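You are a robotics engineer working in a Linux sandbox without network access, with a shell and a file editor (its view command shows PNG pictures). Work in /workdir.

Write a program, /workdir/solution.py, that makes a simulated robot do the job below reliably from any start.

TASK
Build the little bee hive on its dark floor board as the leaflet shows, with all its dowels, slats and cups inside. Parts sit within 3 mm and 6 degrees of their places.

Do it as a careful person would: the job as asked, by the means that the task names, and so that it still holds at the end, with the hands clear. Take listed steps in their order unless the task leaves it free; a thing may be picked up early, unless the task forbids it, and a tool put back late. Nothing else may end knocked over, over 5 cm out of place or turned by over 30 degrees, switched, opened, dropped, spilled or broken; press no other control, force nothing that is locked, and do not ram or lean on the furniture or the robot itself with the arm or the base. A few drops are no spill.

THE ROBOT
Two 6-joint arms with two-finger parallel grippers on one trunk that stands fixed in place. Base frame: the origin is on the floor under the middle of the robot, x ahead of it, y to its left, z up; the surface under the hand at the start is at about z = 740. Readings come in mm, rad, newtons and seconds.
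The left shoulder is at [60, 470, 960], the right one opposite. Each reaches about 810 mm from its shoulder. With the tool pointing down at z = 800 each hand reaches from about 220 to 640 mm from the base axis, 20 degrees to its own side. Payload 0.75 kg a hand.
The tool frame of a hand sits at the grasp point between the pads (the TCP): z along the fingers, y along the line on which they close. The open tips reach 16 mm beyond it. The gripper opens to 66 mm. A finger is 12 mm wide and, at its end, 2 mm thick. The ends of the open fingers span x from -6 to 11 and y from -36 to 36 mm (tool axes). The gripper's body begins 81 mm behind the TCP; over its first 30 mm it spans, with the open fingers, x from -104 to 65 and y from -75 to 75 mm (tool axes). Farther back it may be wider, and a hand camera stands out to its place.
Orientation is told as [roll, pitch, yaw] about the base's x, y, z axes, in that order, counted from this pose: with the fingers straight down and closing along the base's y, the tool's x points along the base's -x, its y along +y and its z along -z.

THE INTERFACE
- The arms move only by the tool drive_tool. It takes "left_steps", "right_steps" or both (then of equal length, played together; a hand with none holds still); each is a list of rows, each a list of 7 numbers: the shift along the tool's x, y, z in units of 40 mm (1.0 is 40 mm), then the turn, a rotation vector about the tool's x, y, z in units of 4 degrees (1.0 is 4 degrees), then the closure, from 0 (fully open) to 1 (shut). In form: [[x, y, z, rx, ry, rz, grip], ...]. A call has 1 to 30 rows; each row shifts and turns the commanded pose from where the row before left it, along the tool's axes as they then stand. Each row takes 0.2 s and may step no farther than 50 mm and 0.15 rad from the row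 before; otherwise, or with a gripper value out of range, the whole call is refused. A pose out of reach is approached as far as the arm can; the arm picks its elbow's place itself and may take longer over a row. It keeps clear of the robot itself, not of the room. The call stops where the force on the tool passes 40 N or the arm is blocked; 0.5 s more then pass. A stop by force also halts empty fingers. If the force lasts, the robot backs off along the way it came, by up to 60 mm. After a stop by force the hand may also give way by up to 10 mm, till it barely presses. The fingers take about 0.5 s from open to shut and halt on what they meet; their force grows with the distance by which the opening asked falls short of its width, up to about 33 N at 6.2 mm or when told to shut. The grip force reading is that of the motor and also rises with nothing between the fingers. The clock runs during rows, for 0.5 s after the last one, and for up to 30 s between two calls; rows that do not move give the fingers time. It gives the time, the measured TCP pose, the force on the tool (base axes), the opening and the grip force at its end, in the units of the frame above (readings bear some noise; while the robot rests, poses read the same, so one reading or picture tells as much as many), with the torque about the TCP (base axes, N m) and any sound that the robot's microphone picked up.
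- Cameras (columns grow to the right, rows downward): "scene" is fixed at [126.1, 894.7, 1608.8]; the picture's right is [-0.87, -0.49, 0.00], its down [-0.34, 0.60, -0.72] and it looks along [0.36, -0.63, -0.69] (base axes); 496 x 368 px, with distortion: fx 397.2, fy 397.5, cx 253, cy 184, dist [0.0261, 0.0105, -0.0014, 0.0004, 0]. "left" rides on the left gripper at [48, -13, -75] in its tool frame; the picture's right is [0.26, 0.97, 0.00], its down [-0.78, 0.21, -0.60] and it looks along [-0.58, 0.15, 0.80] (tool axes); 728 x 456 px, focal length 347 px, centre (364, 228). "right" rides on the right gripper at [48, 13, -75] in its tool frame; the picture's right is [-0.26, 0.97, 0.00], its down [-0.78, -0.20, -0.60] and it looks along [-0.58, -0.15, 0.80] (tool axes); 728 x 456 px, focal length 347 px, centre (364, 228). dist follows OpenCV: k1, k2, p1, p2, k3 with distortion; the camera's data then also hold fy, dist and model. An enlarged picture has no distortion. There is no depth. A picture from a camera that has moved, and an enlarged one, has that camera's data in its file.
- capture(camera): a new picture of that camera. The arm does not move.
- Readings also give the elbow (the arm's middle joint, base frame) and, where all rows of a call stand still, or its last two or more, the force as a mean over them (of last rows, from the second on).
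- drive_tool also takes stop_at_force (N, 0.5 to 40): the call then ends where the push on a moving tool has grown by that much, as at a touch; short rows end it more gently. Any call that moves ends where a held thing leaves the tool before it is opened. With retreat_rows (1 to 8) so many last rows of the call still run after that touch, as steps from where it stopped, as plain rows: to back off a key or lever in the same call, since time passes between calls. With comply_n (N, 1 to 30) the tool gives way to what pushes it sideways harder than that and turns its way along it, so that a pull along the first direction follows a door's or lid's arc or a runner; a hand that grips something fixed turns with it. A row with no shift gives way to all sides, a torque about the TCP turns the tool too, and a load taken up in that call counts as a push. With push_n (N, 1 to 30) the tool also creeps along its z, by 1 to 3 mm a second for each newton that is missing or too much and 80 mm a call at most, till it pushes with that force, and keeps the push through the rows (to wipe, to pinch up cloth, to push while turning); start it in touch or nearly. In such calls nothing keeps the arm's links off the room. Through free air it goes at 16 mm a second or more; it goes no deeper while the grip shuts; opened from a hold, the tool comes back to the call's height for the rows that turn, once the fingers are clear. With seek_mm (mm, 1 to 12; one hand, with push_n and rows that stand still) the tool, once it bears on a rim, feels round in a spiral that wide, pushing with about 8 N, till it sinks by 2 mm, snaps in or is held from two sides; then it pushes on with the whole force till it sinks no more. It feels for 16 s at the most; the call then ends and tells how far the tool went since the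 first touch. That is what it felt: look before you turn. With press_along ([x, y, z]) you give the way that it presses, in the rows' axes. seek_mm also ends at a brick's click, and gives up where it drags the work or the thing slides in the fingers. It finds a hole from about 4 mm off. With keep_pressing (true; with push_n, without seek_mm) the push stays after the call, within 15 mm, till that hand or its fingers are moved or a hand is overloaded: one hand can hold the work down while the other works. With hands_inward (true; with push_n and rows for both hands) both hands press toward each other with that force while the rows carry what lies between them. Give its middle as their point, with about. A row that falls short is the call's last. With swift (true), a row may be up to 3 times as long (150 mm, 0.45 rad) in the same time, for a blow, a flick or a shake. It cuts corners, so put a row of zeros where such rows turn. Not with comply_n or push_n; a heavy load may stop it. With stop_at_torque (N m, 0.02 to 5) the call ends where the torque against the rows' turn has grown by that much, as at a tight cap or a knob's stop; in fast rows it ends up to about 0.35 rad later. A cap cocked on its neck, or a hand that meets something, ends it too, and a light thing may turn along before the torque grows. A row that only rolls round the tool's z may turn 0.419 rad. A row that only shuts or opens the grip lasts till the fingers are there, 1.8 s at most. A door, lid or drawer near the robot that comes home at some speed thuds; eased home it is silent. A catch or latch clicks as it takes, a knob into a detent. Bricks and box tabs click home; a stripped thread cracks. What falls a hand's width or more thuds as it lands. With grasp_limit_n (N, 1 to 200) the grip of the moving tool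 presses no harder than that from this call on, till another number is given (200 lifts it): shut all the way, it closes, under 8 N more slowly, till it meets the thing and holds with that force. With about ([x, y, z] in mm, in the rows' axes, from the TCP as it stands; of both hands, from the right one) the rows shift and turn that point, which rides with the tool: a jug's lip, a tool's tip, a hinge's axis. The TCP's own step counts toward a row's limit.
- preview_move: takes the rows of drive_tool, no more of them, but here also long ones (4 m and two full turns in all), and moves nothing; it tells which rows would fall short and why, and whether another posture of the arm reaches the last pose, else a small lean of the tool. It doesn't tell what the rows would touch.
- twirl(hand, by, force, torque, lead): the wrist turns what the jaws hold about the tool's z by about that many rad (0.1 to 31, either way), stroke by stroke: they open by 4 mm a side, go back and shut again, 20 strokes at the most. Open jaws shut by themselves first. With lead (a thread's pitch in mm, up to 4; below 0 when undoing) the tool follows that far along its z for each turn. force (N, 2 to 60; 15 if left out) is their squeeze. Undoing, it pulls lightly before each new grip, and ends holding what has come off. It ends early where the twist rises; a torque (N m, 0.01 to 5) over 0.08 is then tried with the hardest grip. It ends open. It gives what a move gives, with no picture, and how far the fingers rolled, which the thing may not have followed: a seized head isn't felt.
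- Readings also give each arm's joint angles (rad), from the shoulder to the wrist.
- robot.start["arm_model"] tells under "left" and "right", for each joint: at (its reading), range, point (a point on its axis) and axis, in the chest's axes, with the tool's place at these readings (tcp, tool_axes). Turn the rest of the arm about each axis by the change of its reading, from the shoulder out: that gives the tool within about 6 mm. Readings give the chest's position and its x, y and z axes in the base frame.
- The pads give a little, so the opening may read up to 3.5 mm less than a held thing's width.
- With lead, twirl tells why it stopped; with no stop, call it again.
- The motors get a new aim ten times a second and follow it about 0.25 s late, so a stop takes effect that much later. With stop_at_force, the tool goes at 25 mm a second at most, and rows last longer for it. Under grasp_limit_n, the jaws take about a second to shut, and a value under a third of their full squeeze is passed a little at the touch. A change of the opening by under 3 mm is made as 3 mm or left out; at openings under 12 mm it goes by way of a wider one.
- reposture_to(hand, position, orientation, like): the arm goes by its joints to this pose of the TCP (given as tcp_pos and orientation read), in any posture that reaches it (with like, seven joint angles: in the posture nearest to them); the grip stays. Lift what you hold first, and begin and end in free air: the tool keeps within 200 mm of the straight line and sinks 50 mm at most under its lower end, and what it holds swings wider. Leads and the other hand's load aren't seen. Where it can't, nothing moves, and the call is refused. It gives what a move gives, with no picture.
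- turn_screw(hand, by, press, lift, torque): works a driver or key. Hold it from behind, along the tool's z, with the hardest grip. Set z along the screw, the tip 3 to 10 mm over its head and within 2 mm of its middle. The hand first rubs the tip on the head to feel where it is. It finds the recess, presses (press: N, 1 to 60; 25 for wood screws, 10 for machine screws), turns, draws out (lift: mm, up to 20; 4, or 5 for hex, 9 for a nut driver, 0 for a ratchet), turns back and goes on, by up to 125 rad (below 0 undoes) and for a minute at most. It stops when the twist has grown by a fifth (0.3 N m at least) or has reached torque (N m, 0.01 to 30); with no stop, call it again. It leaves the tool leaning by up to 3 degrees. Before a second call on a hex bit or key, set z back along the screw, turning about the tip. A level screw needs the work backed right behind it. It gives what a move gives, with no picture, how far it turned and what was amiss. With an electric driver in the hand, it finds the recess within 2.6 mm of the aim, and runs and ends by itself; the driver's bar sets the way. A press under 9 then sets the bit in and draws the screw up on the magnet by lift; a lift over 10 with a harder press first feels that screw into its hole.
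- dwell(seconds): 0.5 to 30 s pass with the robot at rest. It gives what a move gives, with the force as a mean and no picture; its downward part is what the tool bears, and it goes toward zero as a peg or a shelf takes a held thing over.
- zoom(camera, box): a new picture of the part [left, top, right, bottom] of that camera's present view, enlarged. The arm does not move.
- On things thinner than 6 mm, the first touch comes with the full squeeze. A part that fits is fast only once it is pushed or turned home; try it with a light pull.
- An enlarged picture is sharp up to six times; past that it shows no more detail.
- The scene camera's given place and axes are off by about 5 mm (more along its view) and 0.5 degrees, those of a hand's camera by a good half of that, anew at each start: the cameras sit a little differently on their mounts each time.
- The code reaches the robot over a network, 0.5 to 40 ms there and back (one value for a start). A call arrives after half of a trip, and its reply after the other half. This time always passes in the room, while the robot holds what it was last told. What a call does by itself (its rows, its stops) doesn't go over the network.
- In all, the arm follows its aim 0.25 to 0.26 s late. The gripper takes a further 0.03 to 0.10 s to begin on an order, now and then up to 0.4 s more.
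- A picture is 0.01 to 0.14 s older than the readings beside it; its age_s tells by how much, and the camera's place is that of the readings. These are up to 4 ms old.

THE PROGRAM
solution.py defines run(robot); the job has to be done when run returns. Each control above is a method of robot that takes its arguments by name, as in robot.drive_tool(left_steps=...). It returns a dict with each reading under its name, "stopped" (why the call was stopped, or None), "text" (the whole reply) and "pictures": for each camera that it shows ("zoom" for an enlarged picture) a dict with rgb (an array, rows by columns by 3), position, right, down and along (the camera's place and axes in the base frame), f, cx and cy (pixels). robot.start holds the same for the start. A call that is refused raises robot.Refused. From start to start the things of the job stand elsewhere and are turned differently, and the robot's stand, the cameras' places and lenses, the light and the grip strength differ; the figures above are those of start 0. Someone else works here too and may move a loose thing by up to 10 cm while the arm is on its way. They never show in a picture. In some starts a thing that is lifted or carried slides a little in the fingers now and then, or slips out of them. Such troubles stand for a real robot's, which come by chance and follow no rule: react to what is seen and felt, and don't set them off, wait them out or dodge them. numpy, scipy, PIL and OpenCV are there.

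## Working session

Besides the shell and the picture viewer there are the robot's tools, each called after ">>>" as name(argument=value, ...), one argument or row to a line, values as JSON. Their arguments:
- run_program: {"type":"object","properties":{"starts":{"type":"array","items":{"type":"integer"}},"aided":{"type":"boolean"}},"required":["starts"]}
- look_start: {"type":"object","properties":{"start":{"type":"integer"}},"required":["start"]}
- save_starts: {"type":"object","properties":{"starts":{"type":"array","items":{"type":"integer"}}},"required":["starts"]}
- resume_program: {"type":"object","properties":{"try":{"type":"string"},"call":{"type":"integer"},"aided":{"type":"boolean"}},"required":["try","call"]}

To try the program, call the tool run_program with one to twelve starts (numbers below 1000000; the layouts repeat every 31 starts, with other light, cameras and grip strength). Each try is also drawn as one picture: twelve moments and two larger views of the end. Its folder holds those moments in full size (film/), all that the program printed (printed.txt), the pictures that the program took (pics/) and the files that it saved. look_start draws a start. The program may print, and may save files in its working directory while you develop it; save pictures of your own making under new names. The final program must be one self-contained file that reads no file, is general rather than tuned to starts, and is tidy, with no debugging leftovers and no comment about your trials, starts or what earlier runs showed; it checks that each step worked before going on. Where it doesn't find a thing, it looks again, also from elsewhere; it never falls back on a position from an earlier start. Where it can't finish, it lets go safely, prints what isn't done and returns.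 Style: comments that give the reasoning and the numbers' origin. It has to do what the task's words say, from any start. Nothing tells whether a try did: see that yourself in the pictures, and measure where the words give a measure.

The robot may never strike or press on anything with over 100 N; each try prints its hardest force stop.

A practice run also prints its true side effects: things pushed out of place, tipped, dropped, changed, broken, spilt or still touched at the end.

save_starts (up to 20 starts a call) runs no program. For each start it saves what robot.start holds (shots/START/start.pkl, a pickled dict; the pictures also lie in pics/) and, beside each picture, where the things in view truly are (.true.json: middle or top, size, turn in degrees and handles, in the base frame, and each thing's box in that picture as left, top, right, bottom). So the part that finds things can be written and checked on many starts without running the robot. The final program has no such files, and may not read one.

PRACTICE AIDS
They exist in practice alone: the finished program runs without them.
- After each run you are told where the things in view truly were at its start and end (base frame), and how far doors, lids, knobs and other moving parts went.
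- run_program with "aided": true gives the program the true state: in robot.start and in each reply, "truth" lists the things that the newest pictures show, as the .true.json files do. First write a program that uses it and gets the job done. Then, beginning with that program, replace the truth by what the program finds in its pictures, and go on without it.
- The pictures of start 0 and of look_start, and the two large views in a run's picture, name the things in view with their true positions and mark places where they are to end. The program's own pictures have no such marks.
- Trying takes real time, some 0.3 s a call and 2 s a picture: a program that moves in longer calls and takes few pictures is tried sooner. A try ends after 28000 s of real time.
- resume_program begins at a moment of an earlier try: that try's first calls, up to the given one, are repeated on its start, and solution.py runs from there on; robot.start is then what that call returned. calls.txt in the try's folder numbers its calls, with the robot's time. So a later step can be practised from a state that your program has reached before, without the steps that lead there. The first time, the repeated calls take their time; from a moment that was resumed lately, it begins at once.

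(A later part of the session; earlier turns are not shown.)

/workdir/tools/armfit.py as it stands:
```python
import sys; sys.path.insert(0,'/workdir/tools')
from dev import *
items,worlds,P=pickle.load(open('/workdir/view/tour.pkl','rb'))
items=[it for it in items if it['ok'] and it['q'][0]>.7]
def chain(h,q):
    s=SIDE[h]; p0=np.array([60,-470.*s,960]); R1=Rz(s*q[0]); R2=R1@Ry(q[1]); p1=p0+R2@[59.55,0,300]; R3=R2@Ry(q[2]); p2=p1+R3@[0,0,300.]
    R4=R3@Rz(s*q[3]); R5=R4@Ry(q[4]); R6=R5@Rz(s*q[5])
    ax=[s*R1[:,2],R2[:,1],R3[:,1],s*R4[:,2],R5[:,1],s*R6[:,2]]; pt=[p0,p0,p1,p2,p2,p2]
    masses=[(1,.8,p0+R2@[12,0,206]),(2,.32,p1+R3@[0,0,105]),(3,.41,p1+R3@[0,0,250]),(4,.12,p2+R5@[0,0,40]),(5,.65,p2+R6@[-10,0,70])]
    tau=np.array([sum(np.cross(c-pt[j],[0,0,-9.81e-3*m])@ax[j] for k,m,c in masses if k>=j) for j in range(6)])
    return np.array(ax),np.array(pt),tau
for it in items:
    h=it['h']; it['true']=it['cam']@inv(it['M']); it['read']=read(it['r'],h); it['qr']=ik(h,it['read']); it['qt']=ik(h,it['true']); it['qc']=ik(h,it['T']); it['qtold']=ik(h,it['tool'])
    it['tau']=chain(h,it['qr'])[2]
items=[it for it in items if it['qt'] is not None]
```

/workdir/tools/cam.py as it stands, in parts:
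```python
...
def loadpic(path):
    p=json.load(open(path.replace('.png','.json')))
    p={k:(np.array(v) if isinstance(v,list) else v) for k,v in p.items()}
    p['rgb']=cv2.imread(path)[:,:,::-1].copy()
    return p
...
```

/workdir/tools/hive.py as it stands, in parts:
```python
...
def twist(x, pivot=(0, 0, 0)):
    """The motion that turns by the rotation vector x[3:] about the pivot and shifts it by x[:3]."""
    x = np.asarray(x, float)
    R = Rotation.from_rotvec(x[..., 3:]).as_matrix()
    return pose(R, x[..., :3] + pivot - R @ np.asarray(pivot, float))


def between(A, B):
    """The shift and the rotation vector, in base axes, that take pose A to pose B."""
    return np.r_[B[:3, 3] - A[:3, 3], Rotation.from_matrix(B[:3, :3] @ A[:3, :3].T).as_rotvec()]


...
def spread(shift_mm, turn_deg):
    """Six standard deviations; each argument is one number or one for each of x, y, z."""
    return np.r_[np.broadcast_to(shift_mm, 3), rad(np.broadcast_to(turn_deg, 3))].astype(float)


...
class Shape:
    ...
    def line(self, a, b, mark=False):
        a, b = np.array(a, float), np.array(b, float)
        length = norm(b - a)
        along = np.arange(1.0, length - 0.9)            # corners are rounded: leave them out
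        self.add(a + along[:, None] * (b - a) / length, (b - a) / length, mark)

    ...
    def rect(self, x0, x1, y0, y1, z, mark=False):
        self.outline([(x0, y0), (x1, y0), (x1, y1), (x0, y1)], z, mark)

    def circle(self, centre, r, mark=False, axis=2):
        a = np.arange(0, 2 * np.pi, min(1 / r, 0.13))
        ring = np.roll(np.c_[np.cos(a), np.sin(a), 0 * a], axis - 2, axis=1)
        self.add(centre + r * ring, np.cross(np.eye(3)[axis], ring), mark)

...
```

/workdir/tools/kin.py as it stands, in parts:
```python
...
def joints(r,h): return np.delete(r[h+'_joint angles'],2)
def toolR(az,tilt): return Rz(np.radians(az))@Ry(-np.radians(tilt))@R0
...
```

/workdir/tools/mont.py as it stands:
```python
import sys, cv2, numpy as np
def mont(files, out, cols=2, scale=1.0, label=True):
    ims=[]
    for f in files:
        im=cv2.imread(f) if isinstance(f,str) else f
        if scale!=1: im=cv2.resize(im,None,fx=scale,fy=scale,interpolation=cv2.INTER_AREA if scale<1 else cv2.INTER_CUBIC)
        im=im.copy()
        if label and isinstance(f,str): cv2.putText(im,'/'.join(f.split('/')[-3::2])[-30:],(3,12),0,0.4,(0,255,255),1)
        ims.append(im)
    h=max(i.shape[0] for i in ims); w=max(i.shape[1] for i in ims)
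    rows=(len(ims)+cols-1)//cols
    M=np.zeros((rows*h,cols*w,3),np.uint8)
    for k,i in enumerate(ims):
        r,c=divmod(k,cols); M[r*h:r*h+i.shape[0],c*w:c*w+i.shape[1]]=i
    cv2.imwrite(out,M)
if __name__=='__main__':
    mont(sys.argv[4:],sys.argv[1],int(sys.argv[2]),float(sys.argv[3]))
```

View /workdir/view/a.png

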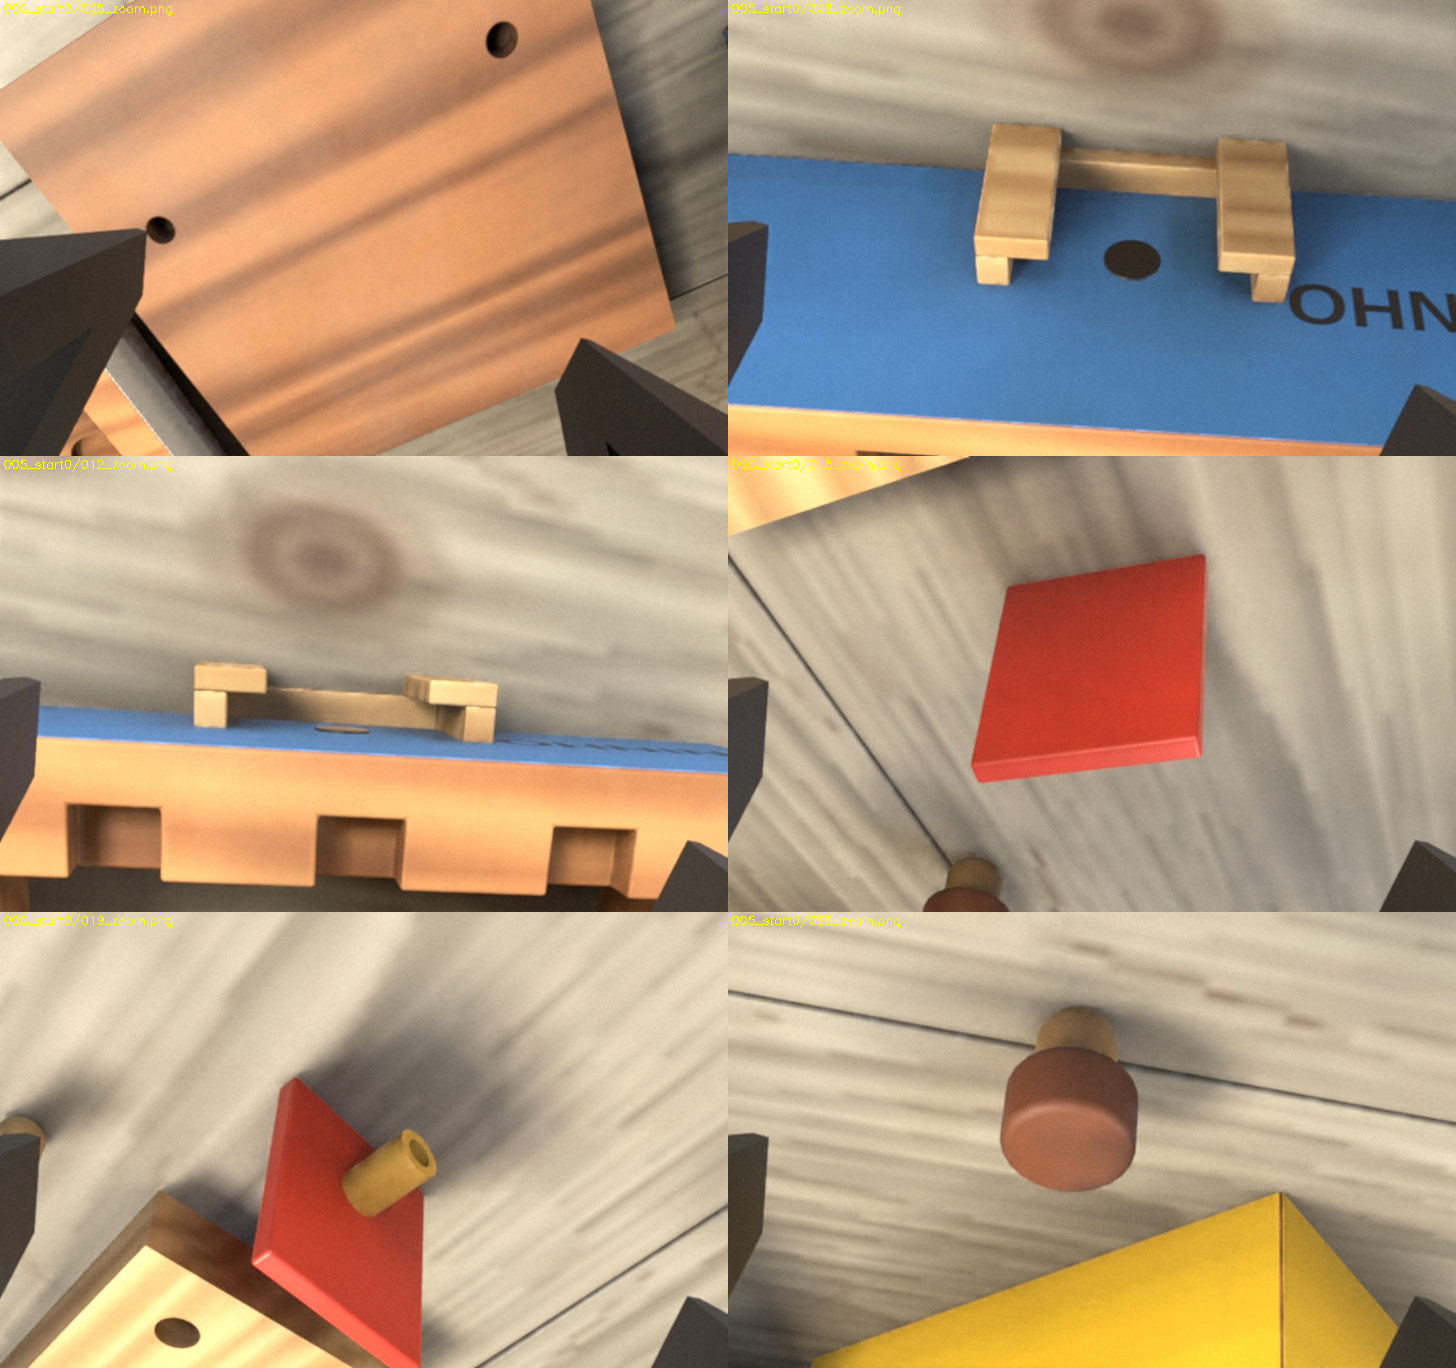

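View /workdir/view/c.png

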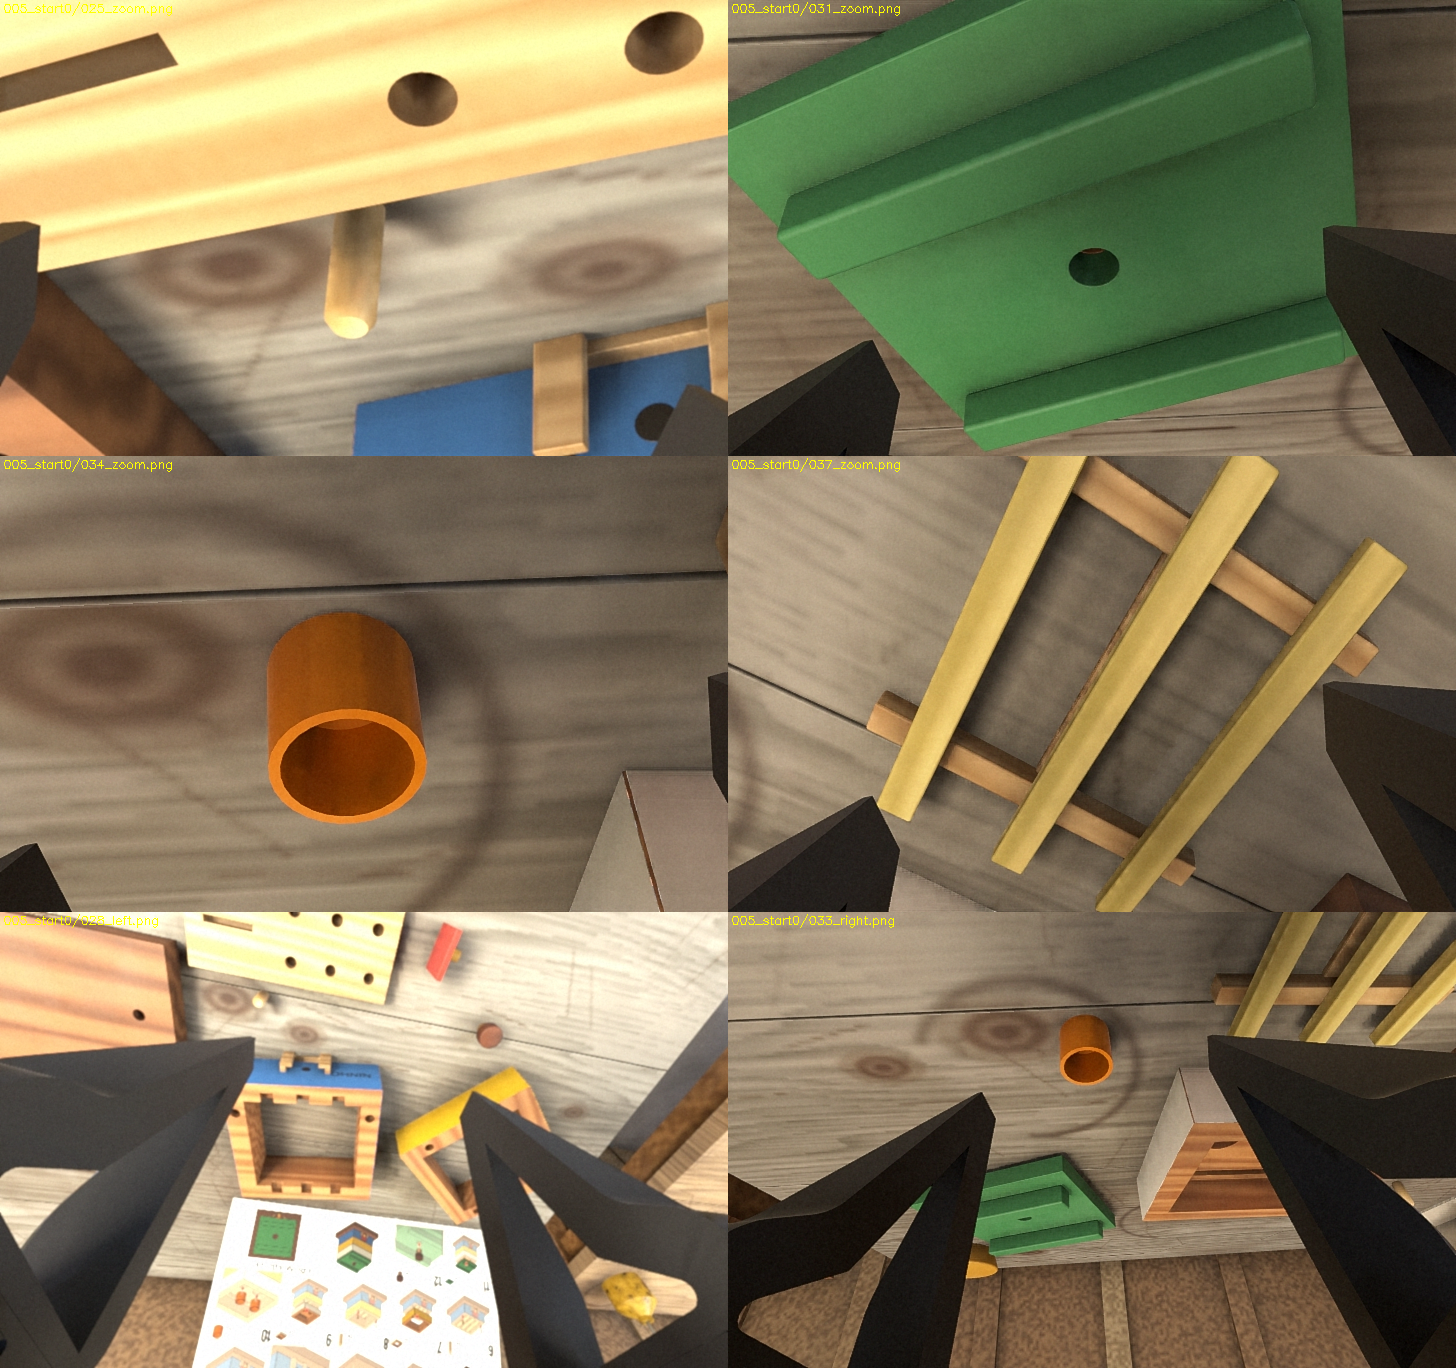

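```bash
cd /workdir && cat > /tmp/m1.py <<'E'
import sys; sys.path.insert(0,'/workdir/tools')
from armfit import *
np.set_printoptions(precision=2,suppress=True,linewidth=200)
def cross(v): return np.array([[0,-v[2],v[1]],[v[2],0,-v[0]],[-v[1],v[0],0]])
def design(it,kind):
    h=it['h']; T=it['read']; p=T[:3,3]; R=T[:3,:3]; ax,pt,tau=chain(h,it['qr'])
    Jp=np.cross(ax,p-pt).T; Jr=ax.T*57.3; Z=np.zeros((3,3))
    d=1/57.3
    blocks={'joint':np.vstack([Jp,Jr])*d,'toolp':np.vstack([R,Z]),'toolr':np.vstack([Z,R]),'basep':np.vstack([np.eye(3),Z]),'worldr':np.vstack([Z,np.eye(3)]),
      'jointr':np.vstack([Jp*0,Jr])*d,'jointp':np.vstack([Jp,Jr*0])*d,'flex':(np.vstack([Jp,Jr])*d*tau)[:,1:5],
      'gain':np.vstack([Jp,Jr])*d*(it['qr']-[0,0,1.2,0,1.2,0]),
      'sin':np.hstack([np.vstack([Jp,Jr])*d*np.sin(it['qr']),np.vstack([Jp,Jr])*d*np.cos(it['qr'])]),
      'sign':(np.vstack([Jp,Jr])*d*np.tanh(tau/.05))[:,3:],
      'lag':np.vstack([Jp,Jr])*d*np.degrees(it['qr']-it['qc'])}
    return np.hstack([blocks[k] for k in kind])
W=np.array([1,1,1,4,4,4.])
for kind in (['joint'],['joint','toolp'],['joint','toolp','toolr'],['joint','toolp','toolr','basep'],['jointr','jointp','toolp'],['joint','toolp','toolr','basep','flex'],['joint','toolp','toolr','basep','gain'],['joint','toolp','toolr','basep','sin'],['joint','toolp','toolr','basep','sign'],['joint','toolp','toolr','basep','lag']):
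    print(kind)
    for s in (0,1,3,5):
        for h in SIDE:
            its=[it for it in items if it['s']==s and it['h']==h]
            y=np.array([hv.between(it['read'],it['true'])*[1,1,1,57.3,57.3,57.3] for it in its])
            A=np.array([design(it,kind) for it in its])
            Aw=(A*W[:,None]).reshape(-1,A.shape[2]); x=np.linalg.solve(Aw.T@Aw+np.eye(Aw.shape[1])*.02,Aw.T@(y*W).ravel())
            r=y-A@x
            print(s,h[0],len(its),np.sqrt((r**2).mean(0)),x if len(x)<13 else '')
E
OMP_NUM_THREADS=1 python3 /tmp/m1.py
```

```text
['joint']
0 l 41 [1.34 1.5  1.39 0.19 0.2  0.13] [ 1.02 -0.81  1.37 -2.19 -2.27 -1.49]
0 r 42 [0.9  0.61 0.93 0.13 0.21 0.14] [ 1.4  -0.11  0.42 -3.05 -1.47 -0.18]
1 l 42 [1.4  1.37 1.32 0.28 0.3  0.13] [-1.68  0.48 -0.8   3.6   1.64  3.78]
1 r 42 [1.46 2.15 0.61 0.15 0.26 0.2 ] [ 0.71 -0.94  1.44 -0.56 -2.78  0.85]
3 l 42 [1.54 2.16 1.15 0.19 0.29 0.19] [-0.82  1.53 -2.45  0.86  4.06 -3.25]
3 r 42 [1.3  1.28 0.71 0.13 0.23 0.18] [ 0.18 -0.38  0.57  0.4  -0.82 -2.92]
5 l 41 [5.22 6.47 3.16 0.38 0.43 0.42] [ 1.52 -2.54  4.02 -1.22 -6.84 -1.05]
5 r 42 [1.61 1.48 1.24 0.28 0.39 0.25] [-1.54  0.6  -1.13  2.95  2.49  3.49]
['joint', 'toolp']
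0 l 41 [1.22 1.2  1.38 0.18 0.21 0.12] [ 0.99 -0.62  1.09 -2.21 -2.14 -1.5   1.32 -0.26 -0.55]
0 r 42 [0.74 0.56 0.83 0.13 0.14 0.11] [ 1.32 -0.16  0.26 -3.01 -1.36 -0.3   1.47  0.87  0.88]
1 l 42 [1.37 1.31 1.35 0.29 0.3  0.13] [-1.69  0.56 -0.88  3.6   1.65  3.76  0.41 -0.23 -0.26]
1 r 42 [0.9  1.55 0.77 0.11 0.17 0.09] [ 0.5  -0.78  0.69 -0.5  -2.3   0.65  3.26  2.4   1.72]
3 l 42 [1.15 2.19 1.3  0.17 0.23 0.14] [-0.81  1.49 -2.02  0.87  3.74 -3.27 -2.    0.02 -1.55]
3 r 42 [0.91 1.07 0.81 0.1  0.14 0.1 ] [ 0.14 -0.35  0.11  0.4  -0.48 -2.96  2.39  0.43  1.69]
5 l 41 [4.77 5.5  3.6  0.36 0.33 0.28] [ 1.47 -1.98  2.85 -1.19 -6.29 -1.11  5.63 -0.34  0.74]
5 r 42 [1.52 1.49 1.41 0.25 0.32 0.2 ] [-1.45  0.65 -0.91  2.91  2.27  3.59 -1.42 -1.03 -1.4 ]
['joint', 'toolp', 'toolr']
0 l 41 [1.22 1.2  1.36 0.16 0.21 0.1 ] [ 0.99 -0.61  1.1  -2.17 -2.14 -0.76  1.27 -0.22 -0.61 -0.1  -0.02  0.76]
0 r 42 [0.72 0.54 0.81 0.11 0.1  0.08] [ 1.32 -0.17  0.3  -2.93 -1.4  -0.17  1.4   0.71  0.87  0.17 -0.01 -0.17]
1 l 42 [1.37 1.31 1.12 0.23 0.21 0.11] [-1.68  0.35 -0.78  3.56  1.51  1.89  0.59 -0.26  0.9   0.11  0.41 -1.89]
1 r 42 [0.87 1.55 0.8  0.1  0.13 0.09] [ 0.49 -0.86  0.71 -0.43 -2.33  0.31  3.54  2.33  2.28  0.1   0.13  0.31]
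3 l 42 [1.09 2.22 1.12 0.13 0.15 0.11] [-0.8   1.34 -1.98  0.74  3.65 -1.6  -1.49 -0.11 -0.41  0.22  0.3   1.6 ]
3 r 42 [0.89 1.08 0.8  0.11 0.13 0.09] [ 0.13 -0.33  0.12  0.43 -0.49 -1.49  2.31  0.39  1.56  0.06 -0.03 -1.49]
5 l 41 [4.7  5.53 3.48 0.4  0.33 0.25] [ 1.47 -1.86  2.8  -1.14 -6.2  -0.57  5.46 -0.3  -0.01 -0.11 -0.28  0.57]
5 r 42 [1.41 1.56 1.14 0.18 0.19 0.15] [-1.45  0.46 -0.83  2.8   2.15  1.83 -0.79 -0.85 -0.14 -0.29  0.4   1.83]
['joint', 'toolp', 'toolr', 'basep']
0 l 41 [0.49 0.45 1.   0.14 0.19 0.1 ] 
0 r 42 [0.45 0.35 0.81 0.09 0.09 0.08] 
1 l 42 [0.41 0.49 0.54 0.15 0.15 0.08] 
1 r 42 [0.27 0.36 0.33 0.09 0.1  0.08] 
3 l 42 [0.33 0.39 0.33 0.06 0.11 0.09] 
3 r 42 [0.31 0.39 0.4  0.08 0.1  0.08] 
5 l 41 [0.95 1.06 0.54 0.21 0.13 0.07] 
5 r 42 [0.38 0.49 0.39 0.14 0.09 0.11] 
['jointr', 'jointp', 'toolp']
0 l 41 [1.2  1.32 0.82 0.14 0.17 0.1 ] 
0 r 42 [0.73 0.57 0.77 0.08 0.08 0.08] 
1 l 42 [1.46 1.32 0.72 0.19 0.22 0.1 ] 
1 r 42 [0.87 1.46 0.88 0.1  0.12 0.08] 
3 l 42 [1.07 2.2  0.89 0.1  0.13 0.09] 
3 r 42 [0.63 1.07 0.63 0.09 0.1  0.08] 
5 l 41 [3.86 5.6  2.58 0.21 0.16 0.1 ] 
5 r 42 [1.39 1.66 0.87 0.15 0.15 0.12] 
['joint', 'toolp', 'toolr', 'basep', 'flex']
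0 l 41 [0.49 0.43 0.94 0.13 0.17 0.11] 
0 r 42 [0.45 0.39 0.78 0.08 0.09 0.08] 
1 l 42 [0.34 0.46 0.5  0.13 0.14 0.09] 
1 r 42 [0.26 0.36 0.32 0.08 0.1  0.08] 
3 l 42 [0.33 0.36 0.31 0.07 0.11 0.09] 
3 r 42 [0.32 0.37 0.39 0.08 0.1  0.08] 
5 l 41 [0.9  0.98 0.5  0.18 0.15 0.09] 
5 r 42 [0.36 0.49 0.37 0.13 0.08 0.11] 
['joint', 'toolp', 'toolr', 'basep', 'gain']
0 l 41 [0.46 0.42 0.97 0.14 0.17 0.08] 
0 r 42 [0.47 0.34 0.76 0.08 0.09 0.09] 
1 l 42 [0.33 0.36 0.47 0.14 0.15 0.08] 
1 r 42 [0.25 0.36 0.31 0.09 0.1  0.08] 
3 l 42 [0.3  0.29 0.3  0.07 0.11 0.1 ] 
3 r 42 [0.3  0.4  0.38 0.08 0.1  0.07] 
5 l 41 [0.76 0.87 0.52 0.18 0.15 0.12] 
5 r 42 [0.35 0.51 0.38 0.13 0.08 0.1 ] 
['joint', 'toolp', 'toolr', 'basep', 'sin']
0 l 41 [0.49 0.44 0.91 0.13 0.15 0.08] 
0 r 42 [0.43 0.31 0.74 0.08 0.09 0.1 ] 
1 l 42 [0.31 0.33 0.47 0.12 0.15 0.08] 
1 r 42 [0.24 0.27 0.32 0.08 0.1  0.08] 
3 l 42 [0.28 0.26 0.31 0.07 0.11 0.09] 
3 r 42 [0.26 0.25 0.35 0.08 0.1  0.08] 
5 l 41 [0.64 0.73 0.54 0.18 0.15 0.13] 
5 r 42 [0.29 0.44 0.36 0.13 0.08 0.09] 
['joint', 'toolp', 'toolr', 'basep', 'sign']
0 l 41 [0.5  0.45 0.97 0.14 0.18 0.11] 
0 r 42 [0.44 0.35 0.8  0.09 0.08 0.08] 
1 l 42 [0.34 0.47 0.54 0.14 0.16 0.09] 
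1 r 42 [0.27 0.36 0.33 0.08 0.09 0.08] 
3 l 42 [0.33 0.38 0.32 0.06 0.11 0.08] 
3 r 42 [0.31 0.38 0.39 0.08 0.1  0.08] 
5 l 41 [0.86 1.06 0.56 0.19 0.15 0.07] 
5 r 42 [0.34 0.49 0.4  0.14 0.08 0.11] 
['joint', 'toolp', 'toolr', 'basep', 'lag']
0 l 41 [0.5  0.44 1.   0.14 0.18 0.1 ] 
0 r 42 [0.45 0.35 0.79 0.08 0.09 0.08] 
1 l 42 [0.4  0.49 0.52 0.15 0.15 0.08] 
1 r 42 [0.27 0.36 0.33 0.09 0.1  0.07] 
3 l 42 [0.33 0.38 0.3  0.06 0.11 0.09] 
3 r 42 [0.31 0.39 0.39 0.08 0.1  0.08] 
5 l 41 [0.9  1.03 0.5  0.21 0.14 0.07] 
5 r 42 [0.37 0.49 0.38 0.14 0.09 0.11] 
```

```bash
cd /workdir && cat > /tmp/m2.py <<'E'
import sys; sys.path.insert(0,'/workdir/tools')
from armfit import *
from scipy.optimize import least_squares
np.set_printoptions(precision=2,suppress=True,linewidth=200)
def model(h,q,x):
    T=fk(h,q+np.radians(x[:6])); T=hv.twist(np.r_[x[6:9],np.radians(x[15:17]),0],[60,-470*SIDE[h],960])@T
    return T@hv.twist(np.r_[x[9:12],np.radians(x[12:15])])
sig=np.r_[[3]*6,[15]*3,[2]*3,[.3]*3,.3,.3]
for s in (0,1,3,5):
    d=pickle.load(open(f'/workdir/shots/{s}/start.pkl','rb'))
    for h in SIDE:
        its=[it for it in items if it['s']==s and it['h']==h]
        def res(x): return np.r_[np.concatenate([hv.between(model(h,it['qr'],x),it['true'])/hv.spread(.5,.12) for it in its]),x/sig]
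        o=least_squares(res,np.zeros(17),loss='soft_l1'); x=o.x
        r=o.fun[:-17].reshape(-1,6)*[.5,.5,.5,.12,.12,.12]
        print(s,h[0],np.sqrt((r**2).mean(0)),'j',x[:6],'b',x[6:9],'t',x[9:12],x[12:15],x[15:])
        q0=joints(d,h); print('     start err',hv.between(fk(h,q0),model(h,q0,x))*[1,1,1,57.3,57.3,57.3], end='')
        for X,az,t in (([500,120,800],0,0),([450,0,800],0,0),([400,-250*SIDE[h],800],0,0),([500,-600*SIDE[h],780],0,0)):
            q=ik(h,H(toolR(az,t),X))
            if q is not None: print(hv.between(fk(h,q),model(h,q,x))[:3],end='')
        print()
E
OMP_NUM_THREADS=1 python3 /tmp/m2.py
```

```text
0 l [0.43 0.4  0.37 0.1  0.15 0.1 ] j [ 0.63  0.01  0.53 -2.09 -2.07 -1.77] b [-4.67 -2.09  0.28] t [ 0.12  0.18 -0.37] [0.13 0.1  0.02] [ 0.19 -0.31]
     start err [ 0.72 -3.26 -1.27  0.67 -2.69 -2.57][ 0.01 -3.75 -0.6 ][-0.61 -2.75 -0.14][-0.4   0.1   1.44]
0 r [0.42 0.36 0.32 0.07 0.06 0.08] j [ 0.98  0.07 -0.01 -2.8  -1.39 -0.6 ] b [-3.62  1.39 -0.91] t [ 0.21  0.32 -0.24] [-0.11  0.02 -0.01] [-0.22 -0.18]
     start err [-0.19  5.36 -1.7  -0.61 -3.19  1.38][ 0.76  3.79 -0.71][1.54 0.1  0.9 ]
1 l [0.4  0.41 0.3  0.1  0.1  0.08] j [-1.04 -0.41  0.24  3.43  1.09  4.43] b [5.41 3.83 1.02] t [ 0.56 -0.19  1.71] [-0.05  0.29 -0.02] [-0.17  0.29]
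     start err [-1.72  3.45  0.76 -1.88  3.5   6.16][0.3  4.33 1.33][-0.32  3.91  0.47][ 0.58  0.71 -0.7 ]
1 r [0.27 0.36 0.34 0.07 0.1  0.08] j [-0.03  0.07 -0.34 -0.45 -2.25  0.14] b [-8.76  1.57 -0.76] t [ 0.26  0.36 -0.73] [-0.05  0.13  0.  ] [0.01 0.07]
     start err [-1.8   7.95  0.96  1.73 -1.74 -0.13][-0.12  6.26  0.59][-0.18 -2.21  0.43]
3 l [0.34 0.35 0.31 0.06 0.11 0.08] j [-0.19  0.29 -0.5   0.73  3.39 -2.59] b [9.31 1.79 0.51] t [ 0.75 -0.36  1.26] [0.03 0.14 0.02] [ 0.04 -0.01]
     start err [ 1.74  8.66 -0.09  2.01  2.73 -2.44][ 0.23  7.4  -0.9 ][ 0.52  6.   -0.61][-0.27 -1.64 -0.47]
3 r [0.31 0.39 0.39 0.07 0.09 0.08] j [-0.05  0.13 -0.77  0.46 -0.3  -3.13] b [-4.77 -0.97 -1.  ] t [0.44 0.25 0.47] [-0.01  0.05 -0.02] [-0.09  0.12]
     start err [-2.99  2.77  0.69  0.92 -0.24  3.14][-0.88  3.03 -0.42][ 0.25 -1.84 -0.02]
5 l [1.   1.05 0.41 0.11 0.11 0.07] j [ 0.23 -0.47 -0.19 -1.16 -5.52 -2.25] b [-20.32  -1.06  -0.13] t [-0.18 -0.36  1.29] [ 0.11 -0.03  0.02] [0.19 0.52]
     start err [ -7.44 -16.97   0.51  -4.63  -3.67  -2.45][ -3.79 -13.23   0.03][ -2.58 -11.99  -0.16][-0.86  6.4   0.62]
5 r [0.3  0.47 0.23 0.12 0.07 0.1 ] j [-0.78 -0.38  0.36  2.75  1.79  4.24] b [ 8.87 -3.08  0.93] t [0.25 0.32 0.45] [0.06 0.19 0.02] [0.04 0.24]
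     start err [ 0.62 -6.19  0.81  0.23  3.62 -4.74][ 0.62 -5.17  0.75][1.31 0.97 0.39]
```

```bash
cd /workdir && cat > /tmp/m3.py <<'E'
import sys; sys.path.insert(0,'/workdir/tools')
from armfit import *
from scipy.optimize import least_squares
np.set_printoptions(precision=2,suppress=True,linewidth=220)
def model(h,q,x):
    s=SIDE[h]; q=q+np.radians(x[:6]); R=Rz(s*q[0]); p=np.array([60,-470.*s,960])+x[6:9]+R@[x[17],x[18],0]; R=R@Ry(q[1]); p=p+R@[59.55,0,300+x[19]]
    R=R@Ry(q[2]); p=p+R@[0,0,300.+x[20]]; R=R@Rz(s*q[3])@Ry(q[4])@Rz(s*q[5]); T=H(R,p+R@[0,0,199.7])
    T=hv.twist(np.r_[0,0,0,np.radians(x[15:17]),0],[60,-470*SIDE[h],960])@T
    return T@hv.twist(np.r_[x[9:12],np.radians(x[12:15])])
sig=np.r_[[3]*6,[15]*3,[2]*3,[.3]*3,.3,.3,10,10,2,2]
for s in (0,1,3,5):
    d=pickle.load(open(f'/workdir/shots/{s}/start.pkl','rb'))
    for h in SIDE:
        its=[it for it in items if it['s']==s and it['h']==h]
        def res(x): return np.r_[np.concatenate([hv.between(model(h,it['qr'],x),it['true'])/hv.spread(.5,.12) for it in its]),x/sig]
        o=least_squares(res,np.zeros(21),loss='soft_l1'); x=o.x
        r=o.fun[:-21].reshape(-1,6)*[.5,.5,.5,.12,.12,.12]
        print(s,h[0],np.sqrt((r**2).mean(0)),'j',x[:6],'b',x[6:9],'t',x[9:12],x[12:15],x[15:17],x[17:])
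E
OMP_NUM_THREADS=1 python3 /tmp/m3.py
```

```text
0 l [0.43 0.39 0.35 0.1  0.15 0.1 ] j [ 0.65  0.08  0.43 -2.09 -2.04 -1.75] b [-4.49 -2.12 -0.08] t [ 0.16  0.17 -0.5 ] [0.12 0.11 0.02] [ 0.18 -0.31] [-0.55  0.15  0.32 -0.14]
0 r [0.39 0.31 0.32 0.06 0.06 0.08] j [ 0.95  0.17 -0.14 -2.8  -1.4  -0.62] b [-3.35  1.95 -0.28] t [ 0.11  0.27 -0.56] [-0.12  0.03 -0.01] [-0.23 -0.15] [-0.91  0.13 -0.5   0.14]
1 l [0.33 0.24 0.28 0.1  0.1  0.07] j [-1.08 -0.37  0.11  3.42  1.14  4.4 ] b [ 5.95  3.3  -0.09] t [ 0.31 -0.09  0.08] [-0.05  0.31 -0.02] [-0.17  0.32] [ 0.01 -0.31 -1.06 -1.01]
1 r [0.26 0.36 0.31 0.08 0.1  0.08] j [-0.   -0.03 -0.24 -0.45 -2.24  0.17] b [-8.67  1.78 -1.28] t [ 0.24  0.32 -1.  ] [-0.05  0.13  0.  ] [0.   0.06] [ 1.27 -0.31 -0.49 -0.79]
3 l [0.29 0.22 0.29 0.06 0.11 0.08] j [-0.16  0.47 -0.72  0.72  3.4  -2.56] b [9.91 0.81 0.22] t [ 0.42 -0.21  0.05] [0.01 0.17 0.02] [0.02 0.  ] [-1.47  0.64 -0.6  -0.1 ]
3 r [0.3  0.4  0.38 0.07 0.09 0.08] j [-0.11  0.17 -0.82  0.45 -0.3  -3.19] b [-4.69 -0.78 -0.83] t [0.4  0.28 0.28] [-0.03  0.04 -0.02] [-0.09  0.13] [-0.14  0.47 -0.26 -0.08]
5 l [0.71 0.76 0.43 0.11 0.1  0.07] j [ 0.13 -0.11 -0.56 -1.19 -5.53 -2.34] b [-19.27  -2.51   0.79] t [-0.09 -0.09  0.05] [0.12 0.01 0.02] [0.15 0.51] [-1.44 -0.43 -1.86 -0.86]
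5 r [0.3  0.47 0.23 0.12 0.07 0.1 ] j [-0.79 -0.36  0.35  2.75  1.78  4.23] b [ 8.86 -3.    1.1 ] t [0.23 0.32 0.38] [0.05 0.19 0.02] [0.04 0.24] [-0.07  0.05 -0.12  0.05]
```

```bash
cd /workdir && cat tools/cam.py tools/meas.py && python3 tools/mont.py view/a.png 4 0.9 $(for s in 4 6 7 8 9 10 11 12 13 14 15 16; do echo shots/$s/pics/000_scene.png; done)
```

```text
import numpy as np, cv2, json, pickle
def loadpic(path):
    p=json.load(open(path.replace('.png','.json')))
    p={k:(np.array(v) if isinstance(v,list) else v) for k,v in p.items()}
    p['rgb']=cv2.imread(path)[:,:,::-1].copy()
    return p
def proj(p,X):
    X=np.asarray(X,float); d=X-p['position']
    z=d@p['along']; x=d@p['right']/z; y=d@p['down']/z
    if p.get('dist') is not None:
        k1,k2,p1,p2,k3=p['dist'][:5]; r2=x*x+y*y; g=1+k1*r2+k2*r2*r2+k3*r2**3
        x,y=x*g+2*p1*x*y+p2*(r2+2*x*x), y*g+p1*(r2+2*y*y)+2*p2*x*y
    return np.stack([p['f']*x+p['cx'],p.get('fy',p['f'])*y+p['cy']],-1)
def rect(p,z,x0,x1,y0,y1,res):
    xs=np.arange(x1,x0,-res); ys=np.arange(y1,y0,-res)
    X=np.stack(np.broadcast_arrays(xs[:,None],ys[None,:],z),-1).astype(float)
    uv=proj(p,X).astype(np.float32)
    return cv2.remap(p['rgb'],uv[...,0],uv[...,1],cv2.INTER_LINEAR)
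import sys; sys.path.insert(0,'/workdir/tools')
from cam import *; from kin import *; from mont import mont
from scipy.optimize import least_squares
np.set_printoptions(precision=3,suppress=True,linewidth=170)
def setpose(p,T):
    p=dict(p); p['right'],p['down'],p['along'],p['position']=T[:3,0],T[:3,1],T[:3,2],T[:3,3]; return p
def getpose(p): return H(np.stack([p['right'],p['down'],p['along']],1),p['position'])
def tw(x): return H(Rot.from_rotvec(x[3:]).as_matrix(),x[:3])
def pnp(p,X,uv,T0):
    r=least_squares(lambda x:(proj(setpose(p,T0@tw(x)),X)-0.5-np.array(uv)).ravel(),np.zeros(6),x_scale=[1,1,1,.003,.003,.003])
    return T0@tw(r.x),r.fun
def plane(p,o,u,v,nu,nv,res,grid=10):
    a=np.arange(nu[0],nu[1],res); b=np.arange(nv[0],nv[1],res)
    X=np.array(o)+a[None,:,None]*np.array(u)+b[:,None,None]*np.array(v)
    uv=(proj(p,X)-0.5).astype(np.float32); im=cv2.remap(p['rgb'],uv[...,0],uv[...,1],cv2.INTER_CUBIC)[:,:,::-1].copy()
    ov=im.copy()
    for g in range(int(np.ceil(nu[0]/grid))*grid,int(nu[1])+1,grid):
        x=int(round((g-nu[0])/res)); cv2.line(ov,(x,0),(x,9999),(255,255,0),1); cv2.putText(im,str(g),(x+1,10),0,.33,(0,0,0),1)
    for g in range(int(np.ceil(nv[0]/grid))*grid,int(nv[1])+1,grid):
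        y=int(round((g-nv[0])/res)); cv2.line(ov,(0,y),(9999,y),(255,255,0),1); cv2.putText(im,str(g),(0,y-1),0,.33,(0,0,0),1)
    return cv2.addWeighted(im,.7,ov,.3,0)
```

View /workdir/view/a.png

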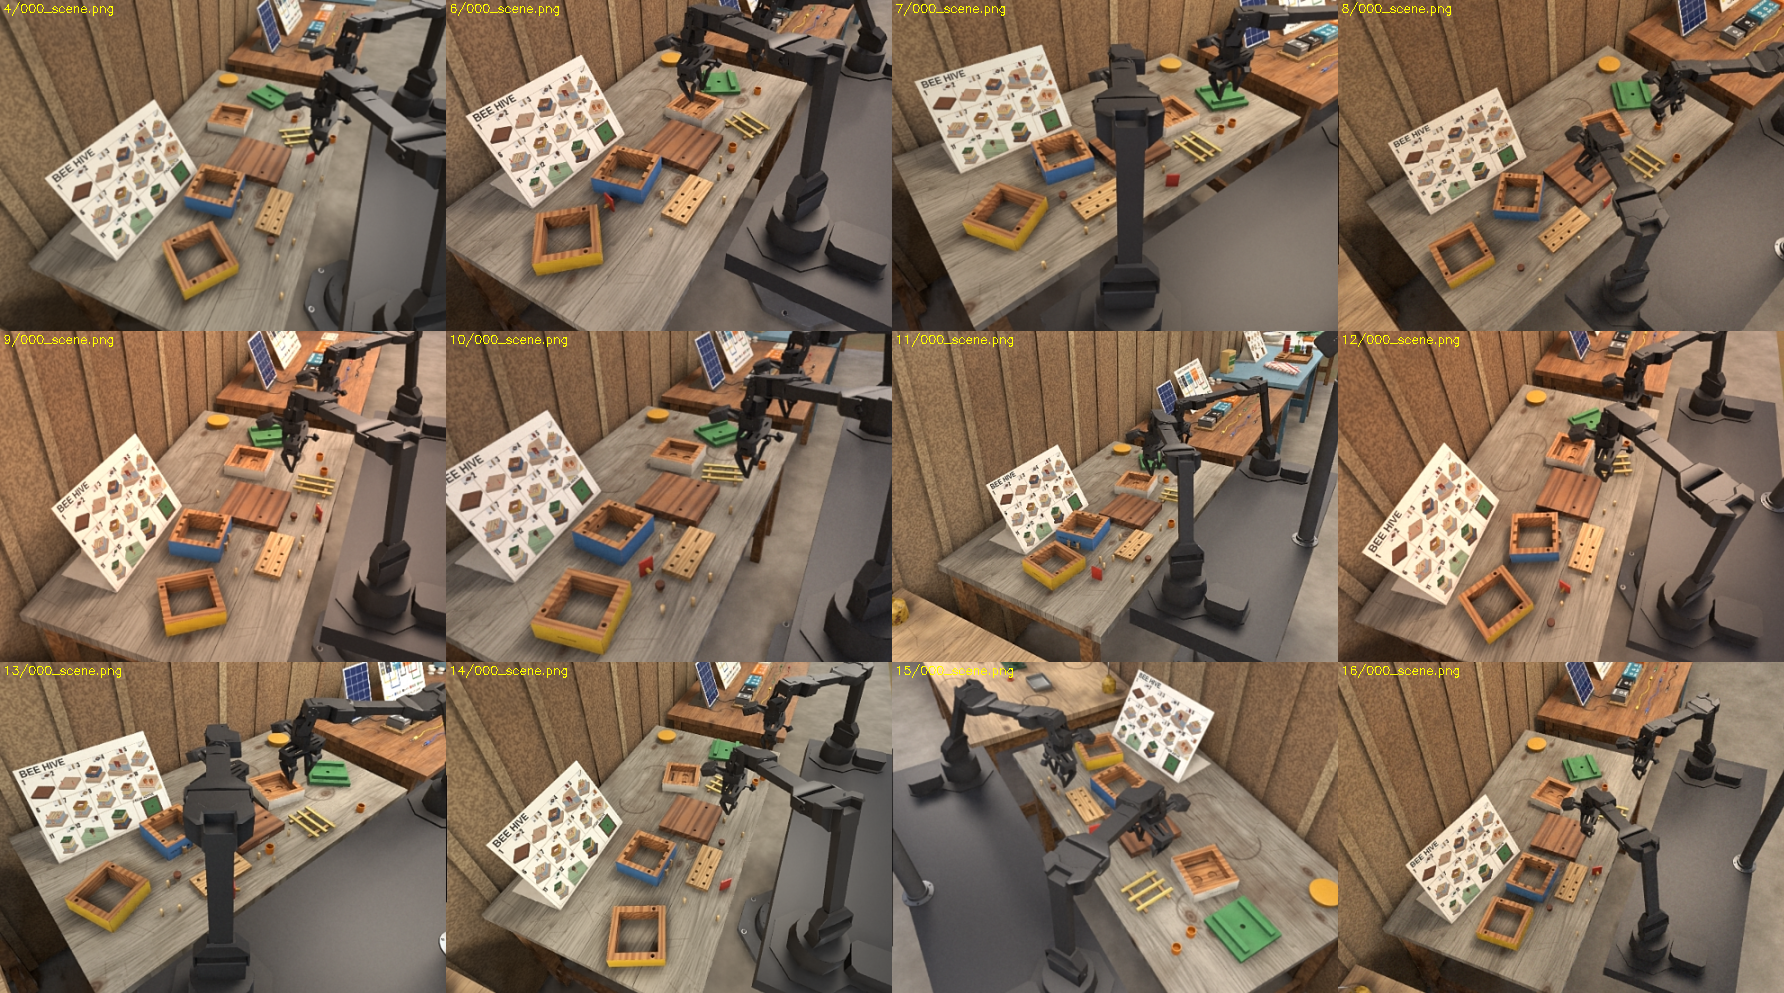

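```bash
cd /workdir && cat > /tmp/r.py <<'E'
import sys; sys.path.insert(0,'/workdir/tools')
from meas import *
ims=[]
for s in (4,6,8,9,10,12,14,15,16,17,18,19):
    p=loadpic(f'/workdir/shots/{s}/pics/000_scene.png')
    im=rect(p,740,150,1100,-850,1000,3.1)[:,:,::-1].copy()
    for x in range(200,1100,100): r=int((1100-x)/3.1); cv2.line(im,(0,r),(8,r),(0,255,255),1); cv2.putText(im,str(x),(8,r+3),0,.3,(0,255,255),1)
    for y in range(-800,1000,100):
        c=int((1000-y)/3.1); cv2.putText(im,str(y//100),(c-4,10),0,.3,(0,255,255),1)
        for x in range(200,1100,100): cv2.circle(im,(c,int((1100-x)/3.1)),1,(255,255,0),-1)
    cv2.putText(im,str(s),(40,40),0,.8,(0,0,255),2); ims.append(im)
mont(ims,'/workdir/view/a.png',3)
E
python3 /tmp/r.py
```

```text
(no output)
```

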